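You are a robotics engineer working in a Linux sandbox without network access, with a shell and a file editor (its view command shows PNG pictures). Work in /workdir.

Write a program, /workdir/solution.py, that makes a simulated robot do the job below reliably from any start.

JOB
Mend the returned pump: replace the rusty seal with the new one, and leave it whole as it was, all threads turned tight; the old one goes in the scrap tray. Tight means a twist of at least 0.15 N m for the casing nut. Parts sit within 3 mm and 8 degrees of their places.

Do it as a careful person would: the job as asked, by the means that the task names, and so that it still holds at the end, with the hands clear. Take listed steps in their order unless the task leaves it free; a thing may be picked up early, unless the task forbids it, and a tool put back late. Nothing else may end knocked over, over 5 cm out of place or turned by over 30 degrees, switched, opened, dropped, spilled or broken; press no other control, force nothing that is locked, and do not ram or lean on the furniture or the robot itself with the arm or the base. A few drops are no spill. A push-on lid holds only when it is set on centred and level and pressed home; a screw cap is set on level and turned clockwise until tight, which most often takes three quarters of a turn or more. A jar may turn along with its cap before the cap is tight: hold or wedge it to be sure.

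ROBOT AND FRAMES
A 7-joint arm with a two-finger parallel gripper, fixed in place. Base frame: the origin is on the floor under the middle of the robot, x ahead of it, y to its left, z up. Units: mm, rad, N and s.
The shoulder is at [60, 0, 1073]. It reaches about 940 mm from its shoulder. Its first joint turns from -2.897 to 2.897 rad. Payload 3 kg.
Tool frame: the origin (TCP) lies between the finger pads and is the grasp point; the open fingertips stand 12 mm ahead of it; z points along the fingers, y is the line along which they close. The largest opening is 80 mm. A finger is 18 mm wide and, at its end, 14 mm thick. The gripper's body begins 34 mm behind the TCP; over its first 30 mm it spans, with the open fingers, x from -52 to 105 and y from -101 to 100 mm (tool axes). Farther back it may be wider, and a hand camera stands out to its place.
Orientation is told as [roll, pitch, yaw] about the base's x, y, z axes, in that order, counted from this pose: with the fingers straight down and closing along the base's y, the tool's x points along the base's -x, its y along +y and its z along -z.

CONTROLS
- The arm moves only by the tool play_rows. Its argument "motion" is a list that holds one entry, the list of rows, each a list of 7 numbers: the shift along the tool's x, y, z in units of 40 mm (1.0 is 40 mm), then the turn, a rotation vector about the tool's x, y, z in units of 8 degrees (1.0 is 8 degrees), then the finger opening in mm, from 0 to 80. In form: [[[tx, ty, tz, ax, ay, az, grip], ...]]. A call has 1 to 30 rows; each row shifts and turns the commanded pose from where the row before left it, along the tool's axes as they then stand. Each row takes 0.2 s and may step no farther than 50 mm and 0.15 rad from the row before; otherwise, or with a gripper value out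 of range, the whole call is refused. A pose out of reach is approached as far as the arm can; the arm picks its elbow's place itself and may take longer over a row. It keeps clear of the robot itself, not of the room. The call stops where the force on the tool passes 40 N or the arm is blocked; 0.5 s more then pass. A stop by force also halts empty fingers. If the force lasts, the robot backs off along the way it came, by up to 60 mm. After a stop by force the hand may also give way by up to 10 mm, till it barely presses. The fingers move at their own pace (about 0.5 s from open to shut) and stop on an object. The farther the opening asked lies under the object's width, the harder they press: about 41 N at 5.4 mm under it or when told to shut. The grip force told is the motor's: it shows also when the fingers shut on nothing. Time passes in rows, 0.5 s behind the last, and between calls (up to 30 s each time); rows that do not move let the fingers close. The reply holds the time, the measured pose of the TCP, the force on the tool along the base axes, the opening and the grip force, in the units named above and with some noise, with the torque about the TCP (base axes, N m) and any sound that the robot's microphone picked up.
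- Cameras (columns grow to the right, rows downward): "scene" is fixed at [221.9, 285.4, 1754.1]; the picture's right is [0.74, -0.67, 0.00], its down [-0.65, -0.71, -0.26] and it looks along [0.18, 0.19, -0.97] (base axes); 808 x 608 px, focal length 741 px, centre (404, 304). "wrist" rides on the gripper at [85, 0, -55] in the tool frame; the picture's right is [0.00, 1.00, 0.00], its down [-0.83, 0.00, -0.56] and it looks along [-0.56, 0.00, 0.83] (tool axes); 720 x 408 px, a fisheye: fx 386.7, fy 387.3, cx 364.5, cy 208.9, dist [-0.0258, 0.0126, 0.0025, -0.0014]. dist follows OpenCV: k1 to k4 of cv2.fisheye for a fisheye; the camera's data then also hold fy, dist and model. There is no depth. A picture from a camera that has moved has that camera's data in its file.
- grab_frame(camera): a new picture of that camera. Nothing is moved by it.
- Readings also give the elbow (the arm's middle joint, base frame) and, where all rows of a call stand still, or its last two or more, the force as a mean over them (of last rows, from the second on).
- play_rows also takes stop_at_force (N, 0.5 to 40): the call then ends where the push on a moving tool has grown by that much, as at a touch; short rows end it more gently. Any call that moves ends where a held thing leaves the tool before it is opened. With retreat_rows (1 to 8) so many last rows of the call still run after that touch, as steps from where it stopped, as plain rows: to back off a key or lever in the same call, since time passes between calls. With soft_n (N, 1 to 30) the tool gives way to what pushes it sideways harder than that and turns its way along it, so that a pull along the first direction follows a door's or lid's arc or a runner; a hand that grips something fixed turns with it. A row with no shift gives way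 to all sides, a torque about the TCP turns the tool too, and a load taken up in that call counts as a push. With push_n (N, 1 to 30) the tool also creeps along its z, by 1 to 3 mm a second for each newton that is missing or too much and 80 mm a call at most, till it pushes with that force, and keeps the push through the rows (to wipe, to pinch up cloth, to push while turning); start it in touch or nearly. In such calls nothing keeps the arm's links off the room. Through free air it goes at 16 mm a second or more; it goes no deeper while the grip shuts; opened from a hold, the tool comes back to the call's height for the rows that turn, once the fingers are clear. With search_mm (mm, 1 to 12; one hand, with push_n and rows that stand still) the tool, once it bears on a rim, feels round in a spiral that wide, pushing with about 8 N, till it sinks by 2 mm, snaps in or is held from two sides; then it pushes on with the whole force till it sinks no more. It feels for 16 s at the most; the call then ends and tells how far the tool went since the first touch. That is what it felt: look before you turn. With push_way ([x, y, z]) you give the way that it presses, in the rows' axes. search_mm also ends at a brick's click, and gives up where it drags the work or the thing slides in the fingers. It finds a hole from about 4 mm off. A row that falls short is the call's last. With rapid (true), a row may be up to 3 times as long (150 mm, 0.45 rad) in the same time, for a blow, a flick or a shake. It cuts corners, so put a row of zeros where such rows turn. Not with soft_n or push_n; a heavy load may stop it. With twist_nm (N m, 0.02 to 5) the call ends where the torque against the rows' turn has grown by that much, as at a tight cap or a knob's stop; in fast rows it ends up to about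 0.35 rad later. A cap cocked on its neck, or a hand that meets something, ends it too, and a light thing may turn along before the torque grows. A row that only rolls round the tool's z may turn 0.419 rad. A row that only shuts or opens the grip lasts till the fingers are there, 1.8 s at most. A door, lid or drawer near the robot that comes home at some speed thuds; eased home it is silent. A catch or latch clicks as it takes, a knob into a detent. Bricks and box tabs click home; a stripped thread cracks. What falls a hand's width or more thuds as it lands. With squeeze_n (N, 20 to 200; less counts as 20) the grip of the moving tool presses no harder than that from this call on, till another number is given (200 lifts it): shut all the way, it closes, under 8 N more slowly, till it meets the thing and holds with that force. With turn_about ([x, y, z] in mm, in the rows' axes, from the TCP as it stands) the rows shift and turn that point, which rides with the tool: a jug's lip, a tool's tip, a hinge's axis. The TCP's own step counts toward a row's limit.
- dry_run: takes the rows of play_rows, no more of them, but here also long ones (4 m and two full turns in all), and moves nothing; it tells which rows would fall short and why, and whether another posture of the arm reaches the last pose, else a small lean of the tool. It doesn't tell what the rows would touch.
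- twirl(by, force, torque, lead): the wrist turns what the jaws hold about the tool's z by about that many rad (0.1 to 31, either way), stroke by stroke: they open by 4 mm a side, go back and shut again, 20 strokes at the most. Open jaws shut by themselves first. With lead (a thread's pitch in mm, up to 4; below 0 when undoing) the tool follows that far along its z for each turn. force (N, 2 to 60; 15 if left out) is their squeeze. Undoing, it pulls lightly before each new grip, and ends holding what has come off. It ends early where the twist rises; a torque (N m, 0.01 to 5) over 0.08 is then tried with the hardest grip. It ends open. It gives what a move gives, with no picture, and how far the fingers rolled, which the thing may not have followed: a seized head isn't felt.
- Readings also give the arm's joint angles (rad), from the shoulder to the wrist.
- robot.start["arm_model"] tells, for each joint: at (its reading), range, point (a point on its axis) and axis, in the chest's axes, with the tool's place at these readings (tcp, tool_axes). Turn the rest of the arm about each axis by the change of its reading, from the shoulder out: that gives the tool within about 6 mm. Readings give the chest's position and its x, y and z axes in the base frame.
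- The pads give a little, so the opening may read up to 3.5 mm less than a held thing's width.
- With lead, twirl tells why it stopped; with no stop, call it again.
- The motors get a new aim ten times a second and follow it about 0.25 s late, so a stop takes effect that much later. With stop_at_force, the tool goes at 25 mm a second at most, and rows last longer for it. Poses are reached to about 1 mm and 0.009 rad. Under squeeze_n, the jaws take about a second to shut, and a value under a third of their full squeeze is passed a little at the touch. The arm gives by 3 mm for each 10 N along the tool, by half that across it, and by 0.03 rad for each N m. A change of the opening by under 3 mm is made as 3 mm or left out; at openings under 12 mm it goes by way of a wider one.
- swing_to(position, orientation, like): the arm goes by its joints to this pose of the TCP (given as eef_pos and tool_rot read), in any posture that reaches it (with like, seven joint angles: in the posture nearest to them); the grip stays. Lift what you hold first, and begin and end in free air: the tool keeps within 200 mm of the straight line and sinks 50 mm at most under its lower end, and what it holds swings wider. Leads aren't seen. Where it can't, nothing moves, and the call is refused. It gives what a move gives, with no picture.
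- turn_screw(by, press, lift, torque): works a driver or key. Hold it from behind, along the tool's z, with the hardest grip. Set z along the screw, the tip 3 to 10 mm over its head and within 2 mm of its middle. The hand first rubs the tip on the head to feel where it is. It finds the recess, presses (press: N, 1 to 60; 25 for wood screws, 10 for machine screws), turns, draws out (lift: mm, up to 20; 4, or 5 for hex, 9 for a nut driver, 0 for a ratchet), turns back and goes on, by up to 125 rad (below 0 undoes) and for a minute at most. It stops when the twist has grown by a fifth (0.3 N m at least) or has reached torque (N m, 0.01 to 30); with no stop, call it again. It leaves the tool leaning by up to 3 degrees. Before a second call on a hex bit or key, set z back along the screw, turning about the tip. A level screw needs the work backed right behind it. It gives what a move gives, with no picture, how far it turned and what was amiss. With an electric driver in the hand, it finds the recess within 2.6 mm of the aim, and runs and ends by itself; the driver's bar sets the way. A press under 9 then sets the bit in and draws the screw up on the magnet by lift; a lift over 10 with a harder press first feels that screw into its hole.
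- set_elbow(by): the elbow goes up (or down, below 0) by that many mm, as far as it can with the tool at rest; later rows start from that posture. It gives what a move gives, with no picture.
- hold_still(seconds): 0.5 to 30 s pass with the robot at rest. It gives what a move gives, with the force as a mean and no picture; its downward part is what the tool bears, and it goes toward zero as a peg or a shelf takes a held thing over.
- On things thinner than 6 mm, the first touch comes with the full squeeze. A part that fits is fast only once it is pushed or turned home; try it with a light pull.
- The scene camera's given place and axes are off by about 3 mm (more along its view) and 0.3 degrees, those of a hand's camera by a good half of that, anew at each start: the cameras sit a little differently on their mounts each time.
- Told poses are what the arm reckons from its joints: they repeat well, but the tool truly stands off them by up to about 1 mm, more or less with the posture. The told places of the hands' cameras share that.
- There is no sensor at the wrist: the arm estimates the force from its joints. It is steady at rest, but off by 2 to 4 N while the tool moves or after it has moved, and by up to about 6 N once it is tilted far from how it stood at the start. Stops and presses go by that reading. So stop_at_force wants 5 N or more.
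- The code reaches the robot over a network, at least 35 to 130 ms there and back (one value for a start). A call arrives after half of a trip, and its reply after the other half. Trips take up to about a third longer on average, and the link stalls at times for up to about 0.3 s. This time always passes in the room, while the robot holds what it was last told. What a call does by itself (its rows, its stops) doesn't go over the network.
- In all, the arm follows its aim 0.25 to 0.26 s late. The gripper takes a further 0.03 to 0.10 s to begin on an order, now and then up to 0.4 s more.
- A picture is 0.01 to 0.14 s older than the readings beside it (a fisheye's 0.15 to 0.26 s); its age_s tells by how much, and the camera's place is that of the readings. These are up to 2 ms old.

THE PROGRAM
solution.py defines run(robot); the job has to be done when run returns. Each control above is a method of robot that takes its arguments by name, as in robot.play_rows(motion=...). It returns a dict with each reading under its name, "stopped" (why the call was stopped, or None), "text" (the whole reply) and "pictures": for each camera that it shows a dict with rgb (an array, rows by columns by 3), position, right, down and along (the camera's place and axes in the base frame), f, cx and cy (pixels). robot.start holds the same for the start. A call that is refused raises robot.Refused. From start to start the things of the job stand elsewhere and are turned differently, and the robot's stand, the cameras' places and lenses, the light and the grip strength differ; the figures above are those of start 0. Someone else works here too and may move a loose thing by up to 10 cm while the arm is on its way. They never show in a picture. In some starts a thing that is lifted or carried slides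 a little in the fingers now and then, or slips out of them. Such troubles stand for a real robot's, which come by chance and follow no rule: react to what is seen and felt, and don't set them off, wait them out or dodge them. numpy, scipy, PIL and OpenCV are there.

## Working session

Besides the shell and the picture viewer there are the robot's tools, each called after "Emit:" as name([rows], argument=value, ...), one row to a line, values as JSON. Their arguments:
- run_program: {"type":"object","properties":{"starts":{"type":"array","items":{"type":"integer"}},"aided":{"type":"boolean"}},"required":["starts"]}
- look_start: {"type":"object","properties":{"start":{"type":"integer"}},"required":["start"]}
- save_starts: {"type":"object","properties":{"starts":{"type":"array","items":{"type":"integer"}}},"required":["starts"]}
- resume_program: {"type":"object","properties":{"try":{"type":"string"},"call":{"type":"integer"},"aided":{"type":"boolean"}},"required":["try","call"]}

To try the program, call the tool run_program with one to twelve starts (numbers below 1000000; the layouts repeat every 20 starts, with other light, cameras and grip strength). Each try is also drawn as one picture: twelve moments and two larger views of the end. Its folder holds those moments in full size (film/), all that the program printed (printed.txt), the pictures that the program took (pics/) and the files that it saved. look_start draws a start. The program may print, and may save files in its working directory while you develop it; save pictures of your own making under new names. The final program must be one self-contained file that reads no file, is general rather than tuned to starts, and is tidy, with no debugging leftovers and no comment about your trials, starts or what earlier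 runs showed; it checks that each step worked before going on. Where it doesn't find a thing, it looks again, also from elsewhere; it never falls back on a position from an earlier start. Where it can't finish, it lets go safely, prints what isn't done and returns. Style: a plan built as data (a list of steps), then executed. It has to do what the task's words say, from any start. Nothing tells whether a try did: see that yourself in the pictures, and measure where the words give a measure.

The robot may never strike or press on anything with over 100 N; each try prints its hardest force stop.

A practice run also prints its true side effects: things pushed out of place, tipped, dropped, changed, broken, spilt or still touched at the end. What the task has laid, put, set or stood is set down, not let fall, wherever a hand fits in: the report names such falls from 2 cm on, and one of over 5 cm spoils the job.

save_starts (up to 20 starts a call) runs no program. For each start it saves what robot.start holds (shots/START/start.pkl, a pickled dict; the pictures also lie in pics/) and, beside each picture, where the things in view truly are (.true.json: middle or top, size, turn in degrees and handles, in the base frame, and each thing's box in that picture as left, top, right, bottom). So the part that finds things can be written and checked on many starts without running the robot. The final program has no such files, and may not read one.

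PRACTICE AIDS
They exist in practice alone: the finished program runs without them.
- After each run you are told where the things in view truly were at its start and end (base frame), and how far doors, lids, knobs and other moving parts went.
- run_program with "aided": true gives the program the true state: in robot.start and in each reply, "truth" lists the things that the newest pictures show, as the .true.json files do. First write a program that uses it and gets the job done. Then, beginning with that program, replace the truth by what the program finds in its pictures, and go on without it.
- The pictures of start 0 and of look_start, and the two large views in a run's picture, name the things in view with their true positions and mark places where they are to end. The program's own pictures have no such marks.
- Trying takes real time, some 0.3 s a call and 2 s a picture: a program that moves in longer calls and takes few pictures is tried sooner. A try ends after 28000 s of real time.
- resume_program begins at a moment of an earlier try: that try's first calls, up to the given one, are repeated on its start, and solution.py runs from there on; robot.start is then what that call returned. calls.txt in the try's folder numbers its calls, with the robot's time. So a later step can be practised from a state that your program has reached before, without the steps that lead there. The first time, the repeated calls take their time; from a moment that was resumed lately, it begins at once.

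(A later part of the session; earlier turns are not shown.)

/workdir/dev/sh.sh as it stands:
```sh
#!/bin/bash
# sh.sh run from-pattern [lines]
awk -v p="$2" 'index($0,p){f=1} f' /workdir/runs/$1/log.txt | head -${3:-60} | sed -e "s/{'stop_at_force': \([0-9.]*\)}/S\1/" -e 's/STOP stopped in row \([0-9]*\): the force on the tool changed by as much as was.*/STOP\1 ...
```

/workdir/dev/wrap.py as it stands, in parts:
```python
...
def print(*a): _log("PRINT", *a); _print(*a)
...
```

```bash
cd /workdir && python3 - <<'E'
import re,glob,collections
import numpy as np
D=collections.defaultdict(list)
for f in sorted(glob.glob('runs/02[67]_*/log.txt')):
    step=None; L=open(f).read().split('\n')
    for i,l in enumerate(L):
        if l.startswith('STEP'): step=re.sub(r' \d','',l.split(' call')[0][5:])
        m=re.match(r'  FIT (\w+) .*met([\d.]+)',l)
        if m and m[1] not in('lying_pose',):
            k=m[1]
            if k=='measure_held': k+=('_slid' if 'FIT measure_held' in L[i+1] else '')
            D[(k,step)].append(float(m[2]))
        m=re.match(r' <(press_home|height_on_pump)=(-?[\d.]+)',l)
        if m: D[('='+m[1],step)].append(float(m[2]))
for k,v in sorted(D.items()): print(k,len(v),'min %.2f p10 %.2f med %.2f max %.2f'%(min(v),np.percentile(v,10),np.median(v),max(v)))
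E
```

```text
('=height_on_pump', "('fit_cover', 'cover')") 12 min -0.62 p10 -0.58 med -0.33 max -0.25
('=height_on_pump', "('screw_on', 'nut')") 36 min -0.27 p10 -0.19 med 0.03 max 0.54
('=height_on_pump', "('take_off', 'impeller')") 1 min 12.49 p10 12.49 med 12.49 max 12.49
('=height_on_pump', "('take_off', 'nut')") 39 min -0.29 p10 -0.23 med -0.05 max 0.33
('=press_home', "('fit_on_shaft', 'clip')") 12 min -0.42 p10 -0.09 med 0.56 max 1.02
('=press_home', "('fit_on_shaft', 'impeller')") 12 min -0.72 p10 -0.40 med 0.01 max 0.27
('=press_home', "('fit_on_shaft', 'new seal')") 12 min -1.12 p10 -0.90 med -0.51 max 0.06
('examine', "('fit_cover', 'cover')") 12 min 0.42 p10 0.44 med 0.46 max 0.48
('examine', "('fit_on_shaft', 'clip')") 13 min 0.59 p10 0.65 med 0.79 max 0.94
('examine', "('fit_on_shaft', 'impeller')") 12 min 0.01 p10 0.58 med 0.65 max 0.66
('examine', "('fit_on_shaft', 'new seal')") 18 min 0.00 p10 0.68 med 0.76 max 0.82
('examine', "('scrap', 'rusty seal')") 5 min 0.60 p10 0.61 med 0.64 max 0.66
('examine', "('screw_on', 'nut')") 40 min 0.70 p10 0.72 med 0.76 max 0.83
('height_on_pump', "('fit_cover', 'cover')") 12 min 0.39 p10 0.41 med 0.48 max 0.53
('height_on_pump', "('screw_on', 'nut')") 36 min 0.69 p10 0.72 med 0.77 max 0.82
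('height_on_pump', "('take_off', 'impeller')") 1 min 0.62 p10 0.62 med 0.62 max 0.62
('height_on_pump', "('take_off', 'nut')") 40 min 0.02 p10 0.58 med 0.72 max 0.84
('line_up', "('screw_on', 'nut')") 36 min 0.37 p10 0.42 med 0.51 max 0.68
('measure_held', "('fit_cover', 'cover')") 12 min 0.50 p10 0.52 med 0.55 max 0.57
('measure_held', "('fit_on_shaft', 'clip')") 13 min 0.52 p10 0.61 med 0.75 max 0.89
('measure_held', "('fit_on_shaft', 'impeller')") 12 min 0.31 p10 0.33 med 0.35 max 0.39
('measure_held', "('fit_on_shaft', 'new seal')") 12 min 0.53 p10 0.56 med 0.60 max 0.63
('measure_held', "('screw_on', 'nut')") 37 min 0.26 p10 0.55 med 0.59 max 0.64
('measure_held_slid', "('fit_cover', 'cover')") 12 min 0.50 p10 0.53 med 0.56 max 0.57
('measure_held_slid', "('fit_on_shaft', 'clip')") 13 min 0.64 p10 0.68 med 0.81 max 0.88
('measure_held_slid', "('fit_on_shaft', 'impeller')") 12 min 0.33 p10 0.33 med 0.34 max 0.40
('measure_held_slid', "('fit_on_shaft', 'new seal')") 12 min 0.52 p10 0.56 med 0.59 max 0.63
('measure_held_slid', "('screw_on', 'nut')") 37 min 0.54 p10 0.55 med 0.59 max 0.65
('measure_pump', "('fit_cover', 'cover')") 24 min 0.42 p10 0.46 med 0.57 max 0.71
('measure_pump', "('fit_on_shaft', 'clip')") 12 min 0.49 p10 0.52 med 0.55 max 0.60
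('measure_pump', "('fit_on_shaft', 'impeller')") 12 min 0.57 p10 0.59 med 0.62 max 0.65
('measure_pump', "('fit_on_shaft', 'new seal')") 12 min 0.61 p10 0.62 med 0.65 max 0.68
('measure_pump', "('scrap', 'rusty seal')") 13 min 0.57 p10 0.58 med 0.62 max 0.66
('measure_pump', "('screw_on', 'nut')") 72 min 0.41 p10 0.50 med 0.56 max 0.62
('measure_pump', "('take_off', 'clip')") 13 min 0.58 p10 0.61 med 0.65 max 0.68
('measure_pump', "('take_off', 'cover')") 13 min 0.43 p10 0.46 med 0.48 max 0.52
('measure_pump', "('take_off', 'impeller')") 15 min 0.34 p10 0.46 med 0.61 max 0.65
('measure_pump', "('take_off', 'nut')") 40 min 0.45 p10 0.56 med 0.61 max 0.69
('survey', "('survey',)") 19 min 0.58 p10 0.60 med 0.62 max 0.66
```

```bash
cd /workdir && python3 - <<'E'
import cv2,glob,json
for d in ('runs/002_start0','runs/003_start19','runs/004_start19'):
    print(d,[f.split('/')[-1] for f in sorted(glob.glob(d+'/pics/*.png'))][:30])
im=cv2.imread('runs/026_start17/pics/000_scene.png'); print(im.shape)
E
ls runs/026_start17 runs/026_start17/film; ls /workdir/*.png /workdir/dev/*.png 2>/dev/null
```

```text
runs/002_start0 ['000_scene.png', '000_wrist.png', '002_wrist.png', '004_wrist.png', '007_wrist.png', '009_wrist.png', '011_wrist.png', '012_scene.png']
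runs/003_start19 ['000_scene.png', '000_wrist.png', '019_wrist.png', '020_scene.png']
runs/004_start19 ['000_scene.png', '000_wrist.png', '003_wrist.png', '005_wrist.png', '008_wrist.png', '011_wrist.png', '014_wrist.png', '017_wrist.png']
(608, 808, 3)
runs/026_start17:
calls.txt
film
film.png
log.txt
meta.pkl
pics
printed.txt
solution.py

runs/026_start17/film:
00_0s.png
01_35s.png
02_79s.png
03_105s.png
04_150s.png
05_221s.png
06_323s.png
07_445s.png
08_613s.png
09_720s.png
10_844s.png
11_969s.png
/workdir/dev/o.png
```

```bash
cd /workdir && python3 - <<'E'
import cv2,glob,json,numpy as np
im=cv2.imread('runs/026_start17/film/06_323s.png'); print(im.shape)
fs=['002','004','007','009','011']
ims=[cv2.imread(f'runs/002_start0/pics/{f}_wrist.png') for f in fs]
W=np.vstack([np.hstack(ims[:2]),np.hstack(ims[2:4])])
cv2.imwrite('dev/o.png',W)
E
```

```text
(400, 640, 3)
```

View /workdir/dev/o.png

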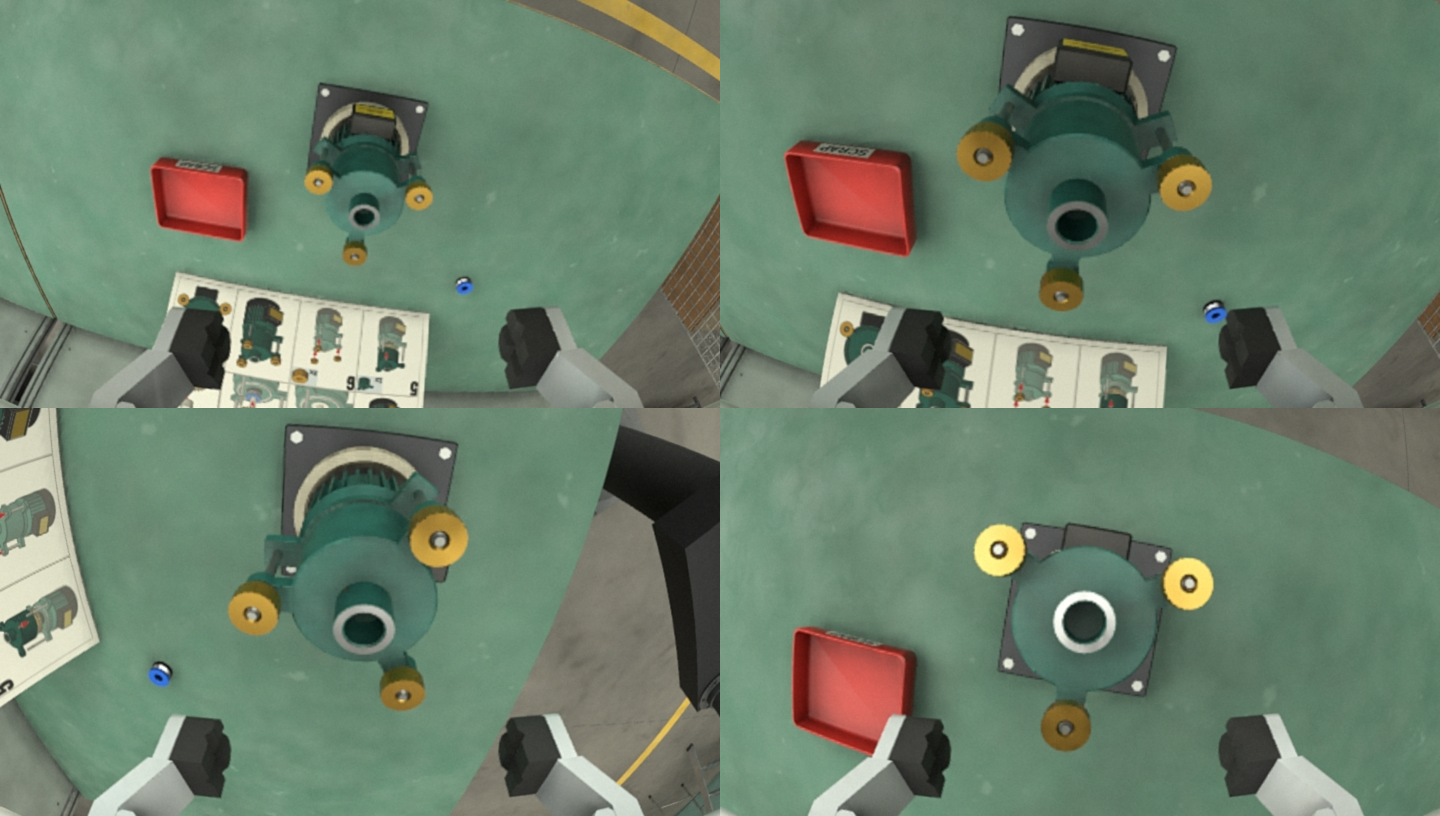

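```bash
cd /workdir && python3 - <<'E'
import cv2,glob,json,numpy as np
best=[]
for f in glob.glob('runs/00[2-9]*/pics/*_wrist.png')+glob.glob('runs/027_start0/pics/0[0-6]*_wrist.png'):
    im=cv2.imread(f); m=(im.min(2)>170)&(im[...,2]>im[...,0]+8); best.append((m.mean(),f))
best.sort(reverse=True); print(best[:4])
im=cv2.imread('runs/026_start17/pics/000_scene.png')
a=cv2.resize(cv2.imread(best[0][1])[::-1,::-1],None,fx=2,fy=2,interpolation=cv2.INTER_CUBIC)
cv2.imwrite('dev/o.png',a)
E
```

```text
[(np.float64(0.15050040849673202), 'runs/002_start0/pics/011_wrist.png'), (np.float64(0.08371119281045751), 'runs/007_start19/pics/000_wrist.png'), (np.float64(0.08371119281045751), 'runs/006_start19/pics/000_wrist.png'), (np.float64(0.08371119281045751), 'runs/005_start19/pics/000_wrist.png')]
```

View /workdir/dev/o.png

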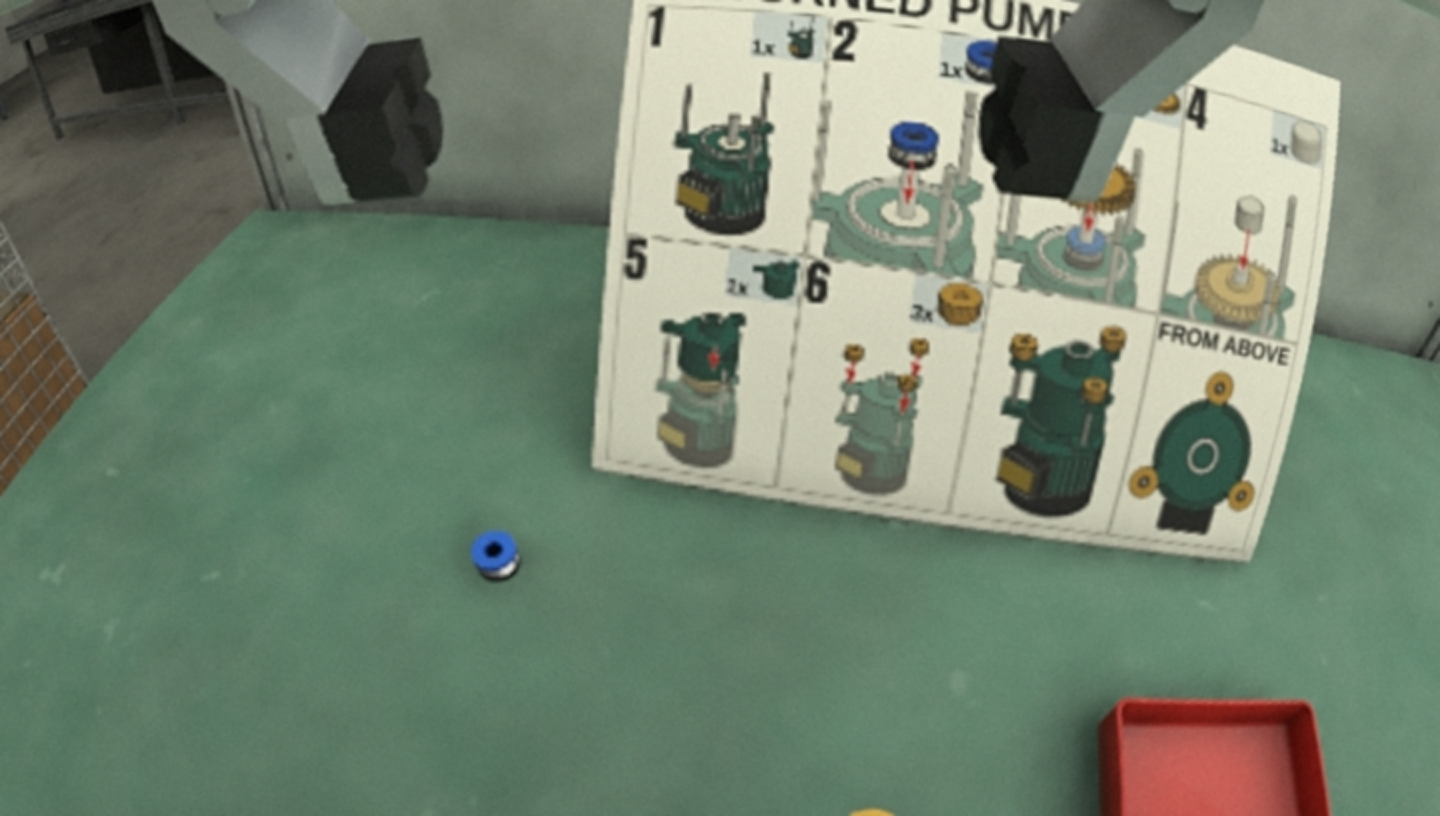

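```bash
cd /workdir && cat runs/02[67]_*/log.txt | grep -o "\['.*" | sed -e 's/[0-9.]\+/N/g' | sort | uniq -c | sort -rn | head -20 | cut -c1-260; echo; cat runs/02[67]_*/log.txt | grep -o "STOP.*" | sed -e 's/[0-9.]\+/N/g' | cut -c1-110| sort | uniq -c | sort -rn | head; dev/sh.sh 027_start1 "STEP ('screw_on', 'nut 2')" 48 190 | grep '#' | tail -26; grep -h twirl runs/027_*/log.txt | grep -o "STOP.*" | cut -c60-200 | head -40 | grep -o 'by [-0-9.]* rad' | tr '\n' ' '
```

```text
     36 ['fingers rolled: N', 'stopped: the twist at the wrist rose to the torque asked for']
     13 ['heard: pop']
     12 ['heard: snap']
      3 ['heard: thud']

    112 STOP stopped in row N: the force on the tool changed by as much as was ask 
     64 STOP stopped in row N: the force on the tool changed by as much as was aske 
     36 STOP the twist at the wrist rose to the torque asked for ['fingers rolled: N', 'stopped: the twist at the wris
      4 STOP stopped in row N: the held thing left the tool; the commanded pose is  
      3 STOP stopped in row N: the held thing left the tool; the commanded pose is  ['heard: thud']
  #405 rows4  p[431.1,252.5,940.0] a[0.4,0.2,0.0] r[0.005,0.0,1.815] F[0.5,-0.7,-2.0] m-0.22 w21.1/35.3 e1374  
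  #406 rows17  p[337.4,411.0,940.0] a[0.0,0.1,0.0] r[0.005,-0.003,-2.298] F[0.4,-0.7,-2.2] m-0.05 w21.1/35.8 e1308  
  #407 rows1  p[337.9,410.8,931.5] a[0.5,-0.1,-0.1] r[0.005,-0.002,-2.292] F[0.3,-0.9,-2.5] m-0.09 w21.1/35.7 e1306  
  #410 rows1 S10 p[337.7,410.9,922.7] a[0.2,0.0,0.1] r[0.005,-0.003,-2.292] F[0.5,-0.6,-2.9] m-0.03 w21.1/35.7 e1304  
  #411 rows1 S10 p[337.5,411.1,914.7] a[-0.0,0.2,0.1] r[0.005,-0.002,-2.292] F[-0.1,0.1,-2.3] m-0.06 w21.1/37.0 e1302  
  #412 rows1 S10 p[337.8,410.9,909.3] a[0.3,0.0,-0.3] r[0.005,-0.003,-2.292] F[0.2,0.3,-2.3] m-0.06 w21.1/35.6 e1300  
  #413 rows6 S10.0 p[337.3,410.7,904.3] a[-0.3,-0.2,2.5] r[0.005,-0.002,-2.292] F[0.4,-0.1,-1.8] m-0.01 w21.1/35.9 e1299 STOP6
  #414 rows2  p[337.2,410.5,901.9] a[-0.1,-0.2,0.4] r[0.005,-0.005,-2.291] F[-3.4,-4.4,-0.2] m0.07 w21.1/36.2 e1298  
  #415 rows1  p[337.2,410.5,901.8] a[-0.1,-0.2,-0.1] r[0.005,-0.005,-2.291] F[-2.5,-3.2,-0.9] m0.06 w21.1/35.9 e1298  
  #416 rows5 S7.0 p[337.3,410.6,900.6] a[0.0,-0.1,3.9] r[0.005,-0.002,-2.291] F[1.0,-0.2,-2.2] m0.12 w21.1/35.7 e1298 STOP5
  #417 rows2  p[337.3,410.6,900.6] a[0.0,0.0,2.5] r[0.005,-0.005,-2.292] F[-2.5,-4.6,4.4] m0.1 w21.1/35.7 e1298  
  #418 rows1  p[337.3,410.6,900.6] a[0.0,0.0,0.0] r[0.005,-0.005,-2.292] F[-2.0,-3.3,-0.7] m0.11 w21.1/36.3 e1298  
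  #419 rows1  p[337.3,410.6,900.6] a[0.0,0.0,0.0] r[0.005,-0.002,-2.291] F[1.4,0.1,-2.0] m0.06 w34.1/0.0 e1298  
  #420 rows2  p[337.7,410.9,900.5] a[0.4,0.3,-0.1] r[-0.002,-0.004,-1.543] F[0.6,-0.6,-1.3] m0.01 w34.1/0.0 e1271  
  #421 rows27  p[338.0,410.8,896.2] a[0.7,0.2,0.2] r[-0.002,0.0,-1.547] F[0.1,-1.4,-1.5] m-0.16 w34.5/0.2 e1269  
  #422 rows27  p[338.0,411.4,895.4] a[0.7,0.8,0.1] r[-0.004,0.0,-1.541] F[0.3,-0.1,-0.9] m-0.1 w34.1/0.1 e1270  
  #423 rows27  p[337.9,410.8,894.3] a[0.6,0.2,-0.2] r[0.0,0.002,-1.548] F[0.3,-0.6,-1.8] m-0.11 w33.4/0.2 e1269  
  #424 rows27  p[337.7,410.8,894.3] a[0.4,0.2,0.5] r[0.002,0.004,-1.543] F[0.3,0.4,-1.0] m-0.18 w33.7/0.1 e1270  
  #425 rows27  p[338.4,410.7,893.2] a[1.1,0.1,0.2] r[0.0,0.002,-1.543] F[0.7,-0.4,-1.6] m-0.13 w34.1/0.2 e1269  
  #426 rows27  p[338.0,410.7,892.1] a[0.7,0.1,-0.2] r[-0.002,0.003,-1.543] F[1.7,0.1,-3.1] m-0.23 w33.9/0.0 e1267  
  #427 rows27  p[338.2,411.2,891.6] a[0.9,0.6,0.1] r[-0.002,0.005,-1.545] F[1.1,0.4,-1.0] m-0.11 w33.9/0.2 e1266  
  #428 rows27  p[338.0,410.5,891.1] a[0.7,-0.1,0.3] r[-0.002,-0.002,-1.548] F[0.5,0.9,-2.4] m-0.04 w33.7/0.1 e1269  
  #429 rows27  p[337.5,410.3,890.8] a[0.2,-0.3,0.0] r[0.002,0.004,-1.543] F[0.1,-0.5,-2.1] m-0.12 w33.9/0.0 e1268  
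  #430 twirl {'by': 4.0, 'lead': 1.0, 'force': 30, 'torque': 0.18} p[337.0,411.5,890.8] a[-0.3,0.9,0.0] r[0.0,0.004,-1.908] F[-0.5,-1.1,-2.4] m-0.19 w33.7/0.1 e1283 STOP the twist at the wri
  #431 rows2  p[336.9,411.5,940.0] a[-0.1,0.0,0.0] r[0.0,0.004,-1.908] F[-0.3,0.3,-2.1] m-0.19 w33.7/0.1 e1298  
  #432 rows3  p[383.2,398.0,940.6] a[0.1,0.5,0.6] r[-0.003,0.0,-2.297] F[1.8,0.0,-1.6] m-0.07 w33.7/0.0 e1307  
```

```bash
cd /workdir && grep -h twirl runs/02[67]_*/log.txt | grep -o "fingers rolled: [-0-9.]*" | cut -d' ' -f3 | tr '\n' ' '; python3 - <<'E'
import pickle
m=pickle.load(open('runs/027_start1/meta.pkl','rb'))
print()
for t in m['shots'][-1]['truth']:
    if t['name'] in('casing nut','casing cover'): print(t)
E
cat dev/x1.py | head -40
```

```text
0.035 0.297 0.035 0.017 0.0 0.035 0.035 0.314 0.017 0.035 0.035 0.035 0.035 0.035 0.017 0.035 0.017 0.297 0.192 0.017 0.035 0.0 0.035 0.035 0.035 0.035 0.035 0.017 0.035 0.279 0.384 0.035 0.035 0.384 0.035 0.035 
{'name': 'casing cover', 'centre': [391.0, 405.0, 862.0], 'size': [101.0, 91.0, 64.0], 'yaw': -46.0, 'tilt': 0, 'foot_top_z': [830.0, 894.0]}
{'name': 'casing nut', 'centre': [417.0, 430.0, 883.0], 'size': [22.0, 22.0, 14.0], 'yaw': 109.0, 'tilt': 0, 'foot_top_z': [876.0, 890.0]}
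{'name': 'casing nut', 'centre': [336.0, 410.0, 883.0], 'size': [22.0, 22.0, 14.0], 'yaw': -180.0, 'tilt': 0, 'foot_top_z': [876.0, 890.0]}
{'name': 'casing nut', 'centre': [394.0, 350.0, 883.0], 'size': [22.0, 22.0, 14.0], 'yaw': -141.0, 'tilt': 0, 'foot_top_z': [876.0, 890.0]}
def experiment(job):
    arm=job.arm
    yaw=job.stud_yaws(np.pi)[0]
    tgt=hand_pose(at_height(job.pump.p,960),yaw)
    arm.travel(tgt,CRUISE)
    def rel(v=(0,0,0),w=(0,0,0),n=1,tag=''):
        R=tgt.R; p0=arm.pose
        arm.play([[*(R.T@np.array(v,float)/40/n),*(R.T@np.array(w,float)/TURN_UNIT/n),arm.opening]]*n)
        p=arm.pose; _log(f"X {tag} cmd{_r(v,2)}{_r(w,3)} got{_r(p.p-p0.p,2)}{_r(turn_of(p.R@p0.R.T),3)} q{_r(arm.state['joint angles'],3)}")
    for k in range(3): rel((0,0,-10)); rel((0,0,10))
    for k in range(3): rel((0,0,-5))
    for k in range(6): rel((0.3,0,0))
    for k in range(6): rel((-0.3,0,0))
    for k in range(4): rel((0,0.5,0))
    for k in range(4): rel((0,-0.5,0))
    for k in range(4): rel(w=(0.004,0,0))
    for k in range(4): rel(w=(-0.004,0,0))
    for k in range(3): rel()
    for k in range(4): rel((0,0,-2))
    for k in range(3): rel((0,0,-6),n=3)
    for k in range(3): rel((0,0,12),n=6)
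```

```bash
cd /workdir && for f in runs/02[1-7]_*/log.txt; do grep -H -B7 'held thing left' $f | grep -E '#|<take' | sed -e 's/ a\[.* w/ w/' -e 's/ r\[.* w/ w/' -e 's/ q\[.*STOP stopped in/ STOP/' -e 's/: the held.*/ <<<</' -e 's/log.txt//' -e 's/runs.//' -e 's/|.*//' -e "s/{'stop_at_force': /S/"| cut -c1-120 | tail -14; done | head -110
```

```text
024_start19/-  #314 rows4 S10} t557.0 p[566.3,222.3,823.2] w45.6/0.0 q[-0.14,0.53,-0.06] e1316  
024_start19/-  #315 rows2 S10} t558.3 p[566.5,222.4,807.9] w45.6/0.0 q[-0.12,0.5,-0.04] e1307  
024_start19/-  #316 rows1 S10} t559.2 p[566.6,222.4,801.2] w45.6/0.1 q[-0.11,0.49,-0.03] e1304  
024_start19/-  #317 rows1  t560.2 p[566.3,222.5,801.0] w25.7/32.4 q[-0.11,0.48,-0.02] e1304  
024_start19/- <take cover hand [0.2,-0.07,60.73] tilt0.2 
024_start19/:  #318 rows1  t561.5 p[566.1,222.1,825.8] w0.0/25.5 STOP row 1 <<<<
024_start19/:  #319 rows3  t562.3 p[565.7,221.8,855.4] w0.0/24.9 STOP row 1 <<<<
024_start8/-  #313 rows4 S10} t530.8 p[280.6,513.5,824.2] w46.0/0.1 q[0.62,0.52,0.7] e1314  
024_start8/-  #314 rows2 S10} t532.0 p[280.9,514.4,809.5] w46.0/0.0 q[0.64,0.5,0.71] e1305  
024_start8/-  #315 rows1 S10} t532.8 p[281.1,514.1,802.2] w46.0/0.1 q[0.65,0.48,0.72] e1301  
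024_start8/-  #316 rows1  t533.8 p[280.4,513.4,802.1] w25.8/27.7 q[0.65,0.48,0.72] e1302  
024_start8/- <take cover hand [-0.77,0.12,60.85] tilt0.0 
024_start8/-  #317 rows1  t534.7 p[280.3,513.3,827.1] w25.8/27.9 q[0.62,0.52,0.69] e1315  
024_start8/:  #318 rows4  t536.1 p[280.4,513.5,969.1] w0.0/16.6 STOP row 4 <<<<
024_start9/-  #117 rows1  t288.0 p[394.7,350.4,898.6] w20.5/29.1 q[-0.17,0.96,-3.01] e1375  
024_start9/-  #118 rows1  t288.8 p[394.7,350.5,898.6] w20.5/29.6 q[-0.17,0.96,-3.01] e1375  
024_start9/- <take nut 3 hand [-0.24,0.03,14.01] tilt0.3 
024_start9/-  #119 rows4  t290.2 p[394.2,350.4,914.3] w20.5/30.4 q[-0.2,1.0,-3.07] e1381  
024_start9/-  #120 rows1  t291.1 p[395.3,350.4,940.2] w20.5/30.2 q[-0.23,1.04,-3.17] e1388  
024_start9/-  #121 rows7  t293.1 p[522.8,434.5,939.5] w20.5/30.3 q[0.12,0.7,-2.21] e1317  
024_start9/:  #122 rows4  t294.6 p[522.2,433.1,794.0] w0.0/23.2 STOP row 4 <<<<
027_start5/-  #148 rows12  t340.9 p[536.9,350.4,896.0] w20.6/33.8 q[-0.19,0.87,-2.85] e1315  
027_start5/-  #149 rows1  t341.6 p[536.5,350.7,898.2] w20.6/34.0 q[-0.19,0.87,-2.85] e1316  
027_start5/- <take nut 3 hand [-0.47,-0.43,14.02] tilt0.0 
027_start5/-  #150 rows5  t343.2 p[536.6,350.4,914.6] w20.6/33.8 q[-0.22,0.9,-2.87] e1323  
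027_start5/-  #151 rows1  t344.2 p[536.5,350.1,939.4] w21.8/0.6 q[-0.25,0.94,-2.9] e1333  
027_start5/:  #152 rows30  t344.7 p[535.1,350.5,940.2] w0.0/26.1 STOP row 1 <<<<
027_start5/-  #211 rows1  t428.7 p[522.8,396.9,913.0] w70.0/0.0 q[0.06,0.69,-0.89] e1323  
027_start5/-  #212 rows4 S10} t430.7 p[522.7,396.2,876.3] w70.0/0.1 q[0.1,0.64,-0.85] e1309  
027_start5/-  #213 rows1 S10} t431.8 p[522.7,396.3,864.7] w70.0/0.1 q[0.11,0.63,-0.84] e1303  
027_start5/-  #214 rows3 S10} t433.0 p[523.0,395.9,858.6] w70.0/0.1 q[0.11,0.62,-0.83] e1300  
027_start5/-  #215 rows1  t434.5 p[523.0,395.9,858.6] w54.7/34.0 q[0.11,0.62,-0.83] e1300  
027_start5/- <take impeller hand [-0.04,-0.13,13.62] tilt0.2 
027_start5/-  #216 rows8  t436.7 p[522.8,396.0,872.6] w54.7/34.3 q[0.1,0.64,-0.84] e1307  
027_start5/:  #217 rows7  t438.0 p[523.1,396.1,909.4] w0.0/25.6 STOP row 4 <<<<
027_start8/-  #151 rows1  t328.4 p[487.9,361.5,892.3] w25.8/28.7 q[0.39,0.31,0.02] e1350  
027_start8/- <take cover hand [0.13,0.17,60.78] tilt0.0 
027_start8/-  #152 rows8  t330.6 p[487.8,361.5,905.7] w25.8/27.5 q[0.38,0.32,0.01] e1355  
027_start8/-  #153 rows7  t332.6 p[487.5,361.5,974.5] w25.8/28.4 q[0.37,0.34,-0.03] e1373  
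027_start8/-  #154 rows5  t334.2 p[680.9,349.6,974.9] w25.8/28.3 q[0.32,0.25,-0.18] e1286  
027_start8/:  #155 rows3  t335.4 p[679.9,349.2,842.6] w0.0/21.6 STOP row 3 <<<<
027_start8/-  #511 rows1  t901.9 p[431.4,504.9,817.4] w34.4/0.0 q[0.82,0.26,-0.76] e1285  
027_start8/-  #512 rows4 S10} t904.0 p[430.7,504.8,779.5] w34.4/0.1 q[0.83,0.24,-0.7] e1262  
027_start8/-  #513 rows2 S10} t905.1 p[430.9,504.3,764.9] w34.4/0.1 q[0.84,0.23,-0.68] e1252  
027_start8/-  #514 rows3 S10} t906.3 p[431.6,505.2,757.8] w34.4/0.0 q[0.84,0.23,-0.67] e1247  
027_start8/-  #515 rows1  t907.3 p[431.4,505.2,757.8] w20.7/27.8 q[0.84,0.23,-0.67] e1247  
027_start8/- <take nut 3 hand [-3.88,0.48,3.42] tilt137.8 
027_start8/-  #516 rows1  t908.0 p[431.3,504.6,782.4] w21.3/0.1 q[0.83,0.24,-0.7] e1264  
027_start8/:  #517 rows1  t908.7 p[431.0,504.9,786.9] w0.0/19.8 STOP row 1 <<<<
027_start9/-  #403 rows2 S10} t684.9 p[200.5,515.3,761.3] w33.6/0.1 q[0.86,0.38,-0.16] e1290  
027_start9/-  #404 rows3 S10} t686.1 p[200.4,515.6,755.0] w33.6/0.1 q[0.87,0.37,-0.15] e1286  
027_start9/-  #405 rows1  t687.5 p[200.4,515.5,755.0] w20.8/29.9 q[0.87,0.37,-0.15] e1286  
027_start9/- <take nut 1 hand [0.4,0.57,14.67] tilt1.4 
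027_start9/-  #406 rows1  t688.4 p[200.6,515.1,780.1] w20.8/0.0 q[0.84,0.42,-0.18] e1302  
027_start9/:  #407 rows4  t689.1 p[199.9,515.1,789.6] w0.0/23.2 STOP row 1 <<<<
027_start9/-  #508 rows1  t922.0 p[334.8,540.9,814.7] w33.6/0.1 q[0.46,0.66,-2.66] e1272  
027_start9/-  #509 rows4 S10} t924.1 p[334.6,540.4,776.6] w33.6/0.1 q[0.5,0.6,-2.62] e1250  
027_start9/-  #510 rows2 S10} t925.3 p[334.5,540.5,761.3] w33.6/0.0 q[0.51,0.58,-2.61] e1241  
027_start9/-  #511 rows3 S10} t926.5 p[334.8,540.4,754.6] w33.6/0.0 q[0.52,0.57,-2.6] e1237  
027_start9/-  #512 rows1  t927.5 p[334.8,540.4,754.6] w20.8/30.2 q[0.52,0.57,-2.6] e1237  
027_start9/- <take nut 3 hand [-0.17,-0.3,13.86] tilt0.1 
027_start9/-  #513 rows1  t928.5 p[334.6,540.3,780.1] w20.8/30.1 q[0.49,0.61,-2.62] e1252  
027_start9/:  #514 rows4  t930.0 p[334.4,540.2,940.0] w0.0/23.4 STOP row 4 <<<<
```

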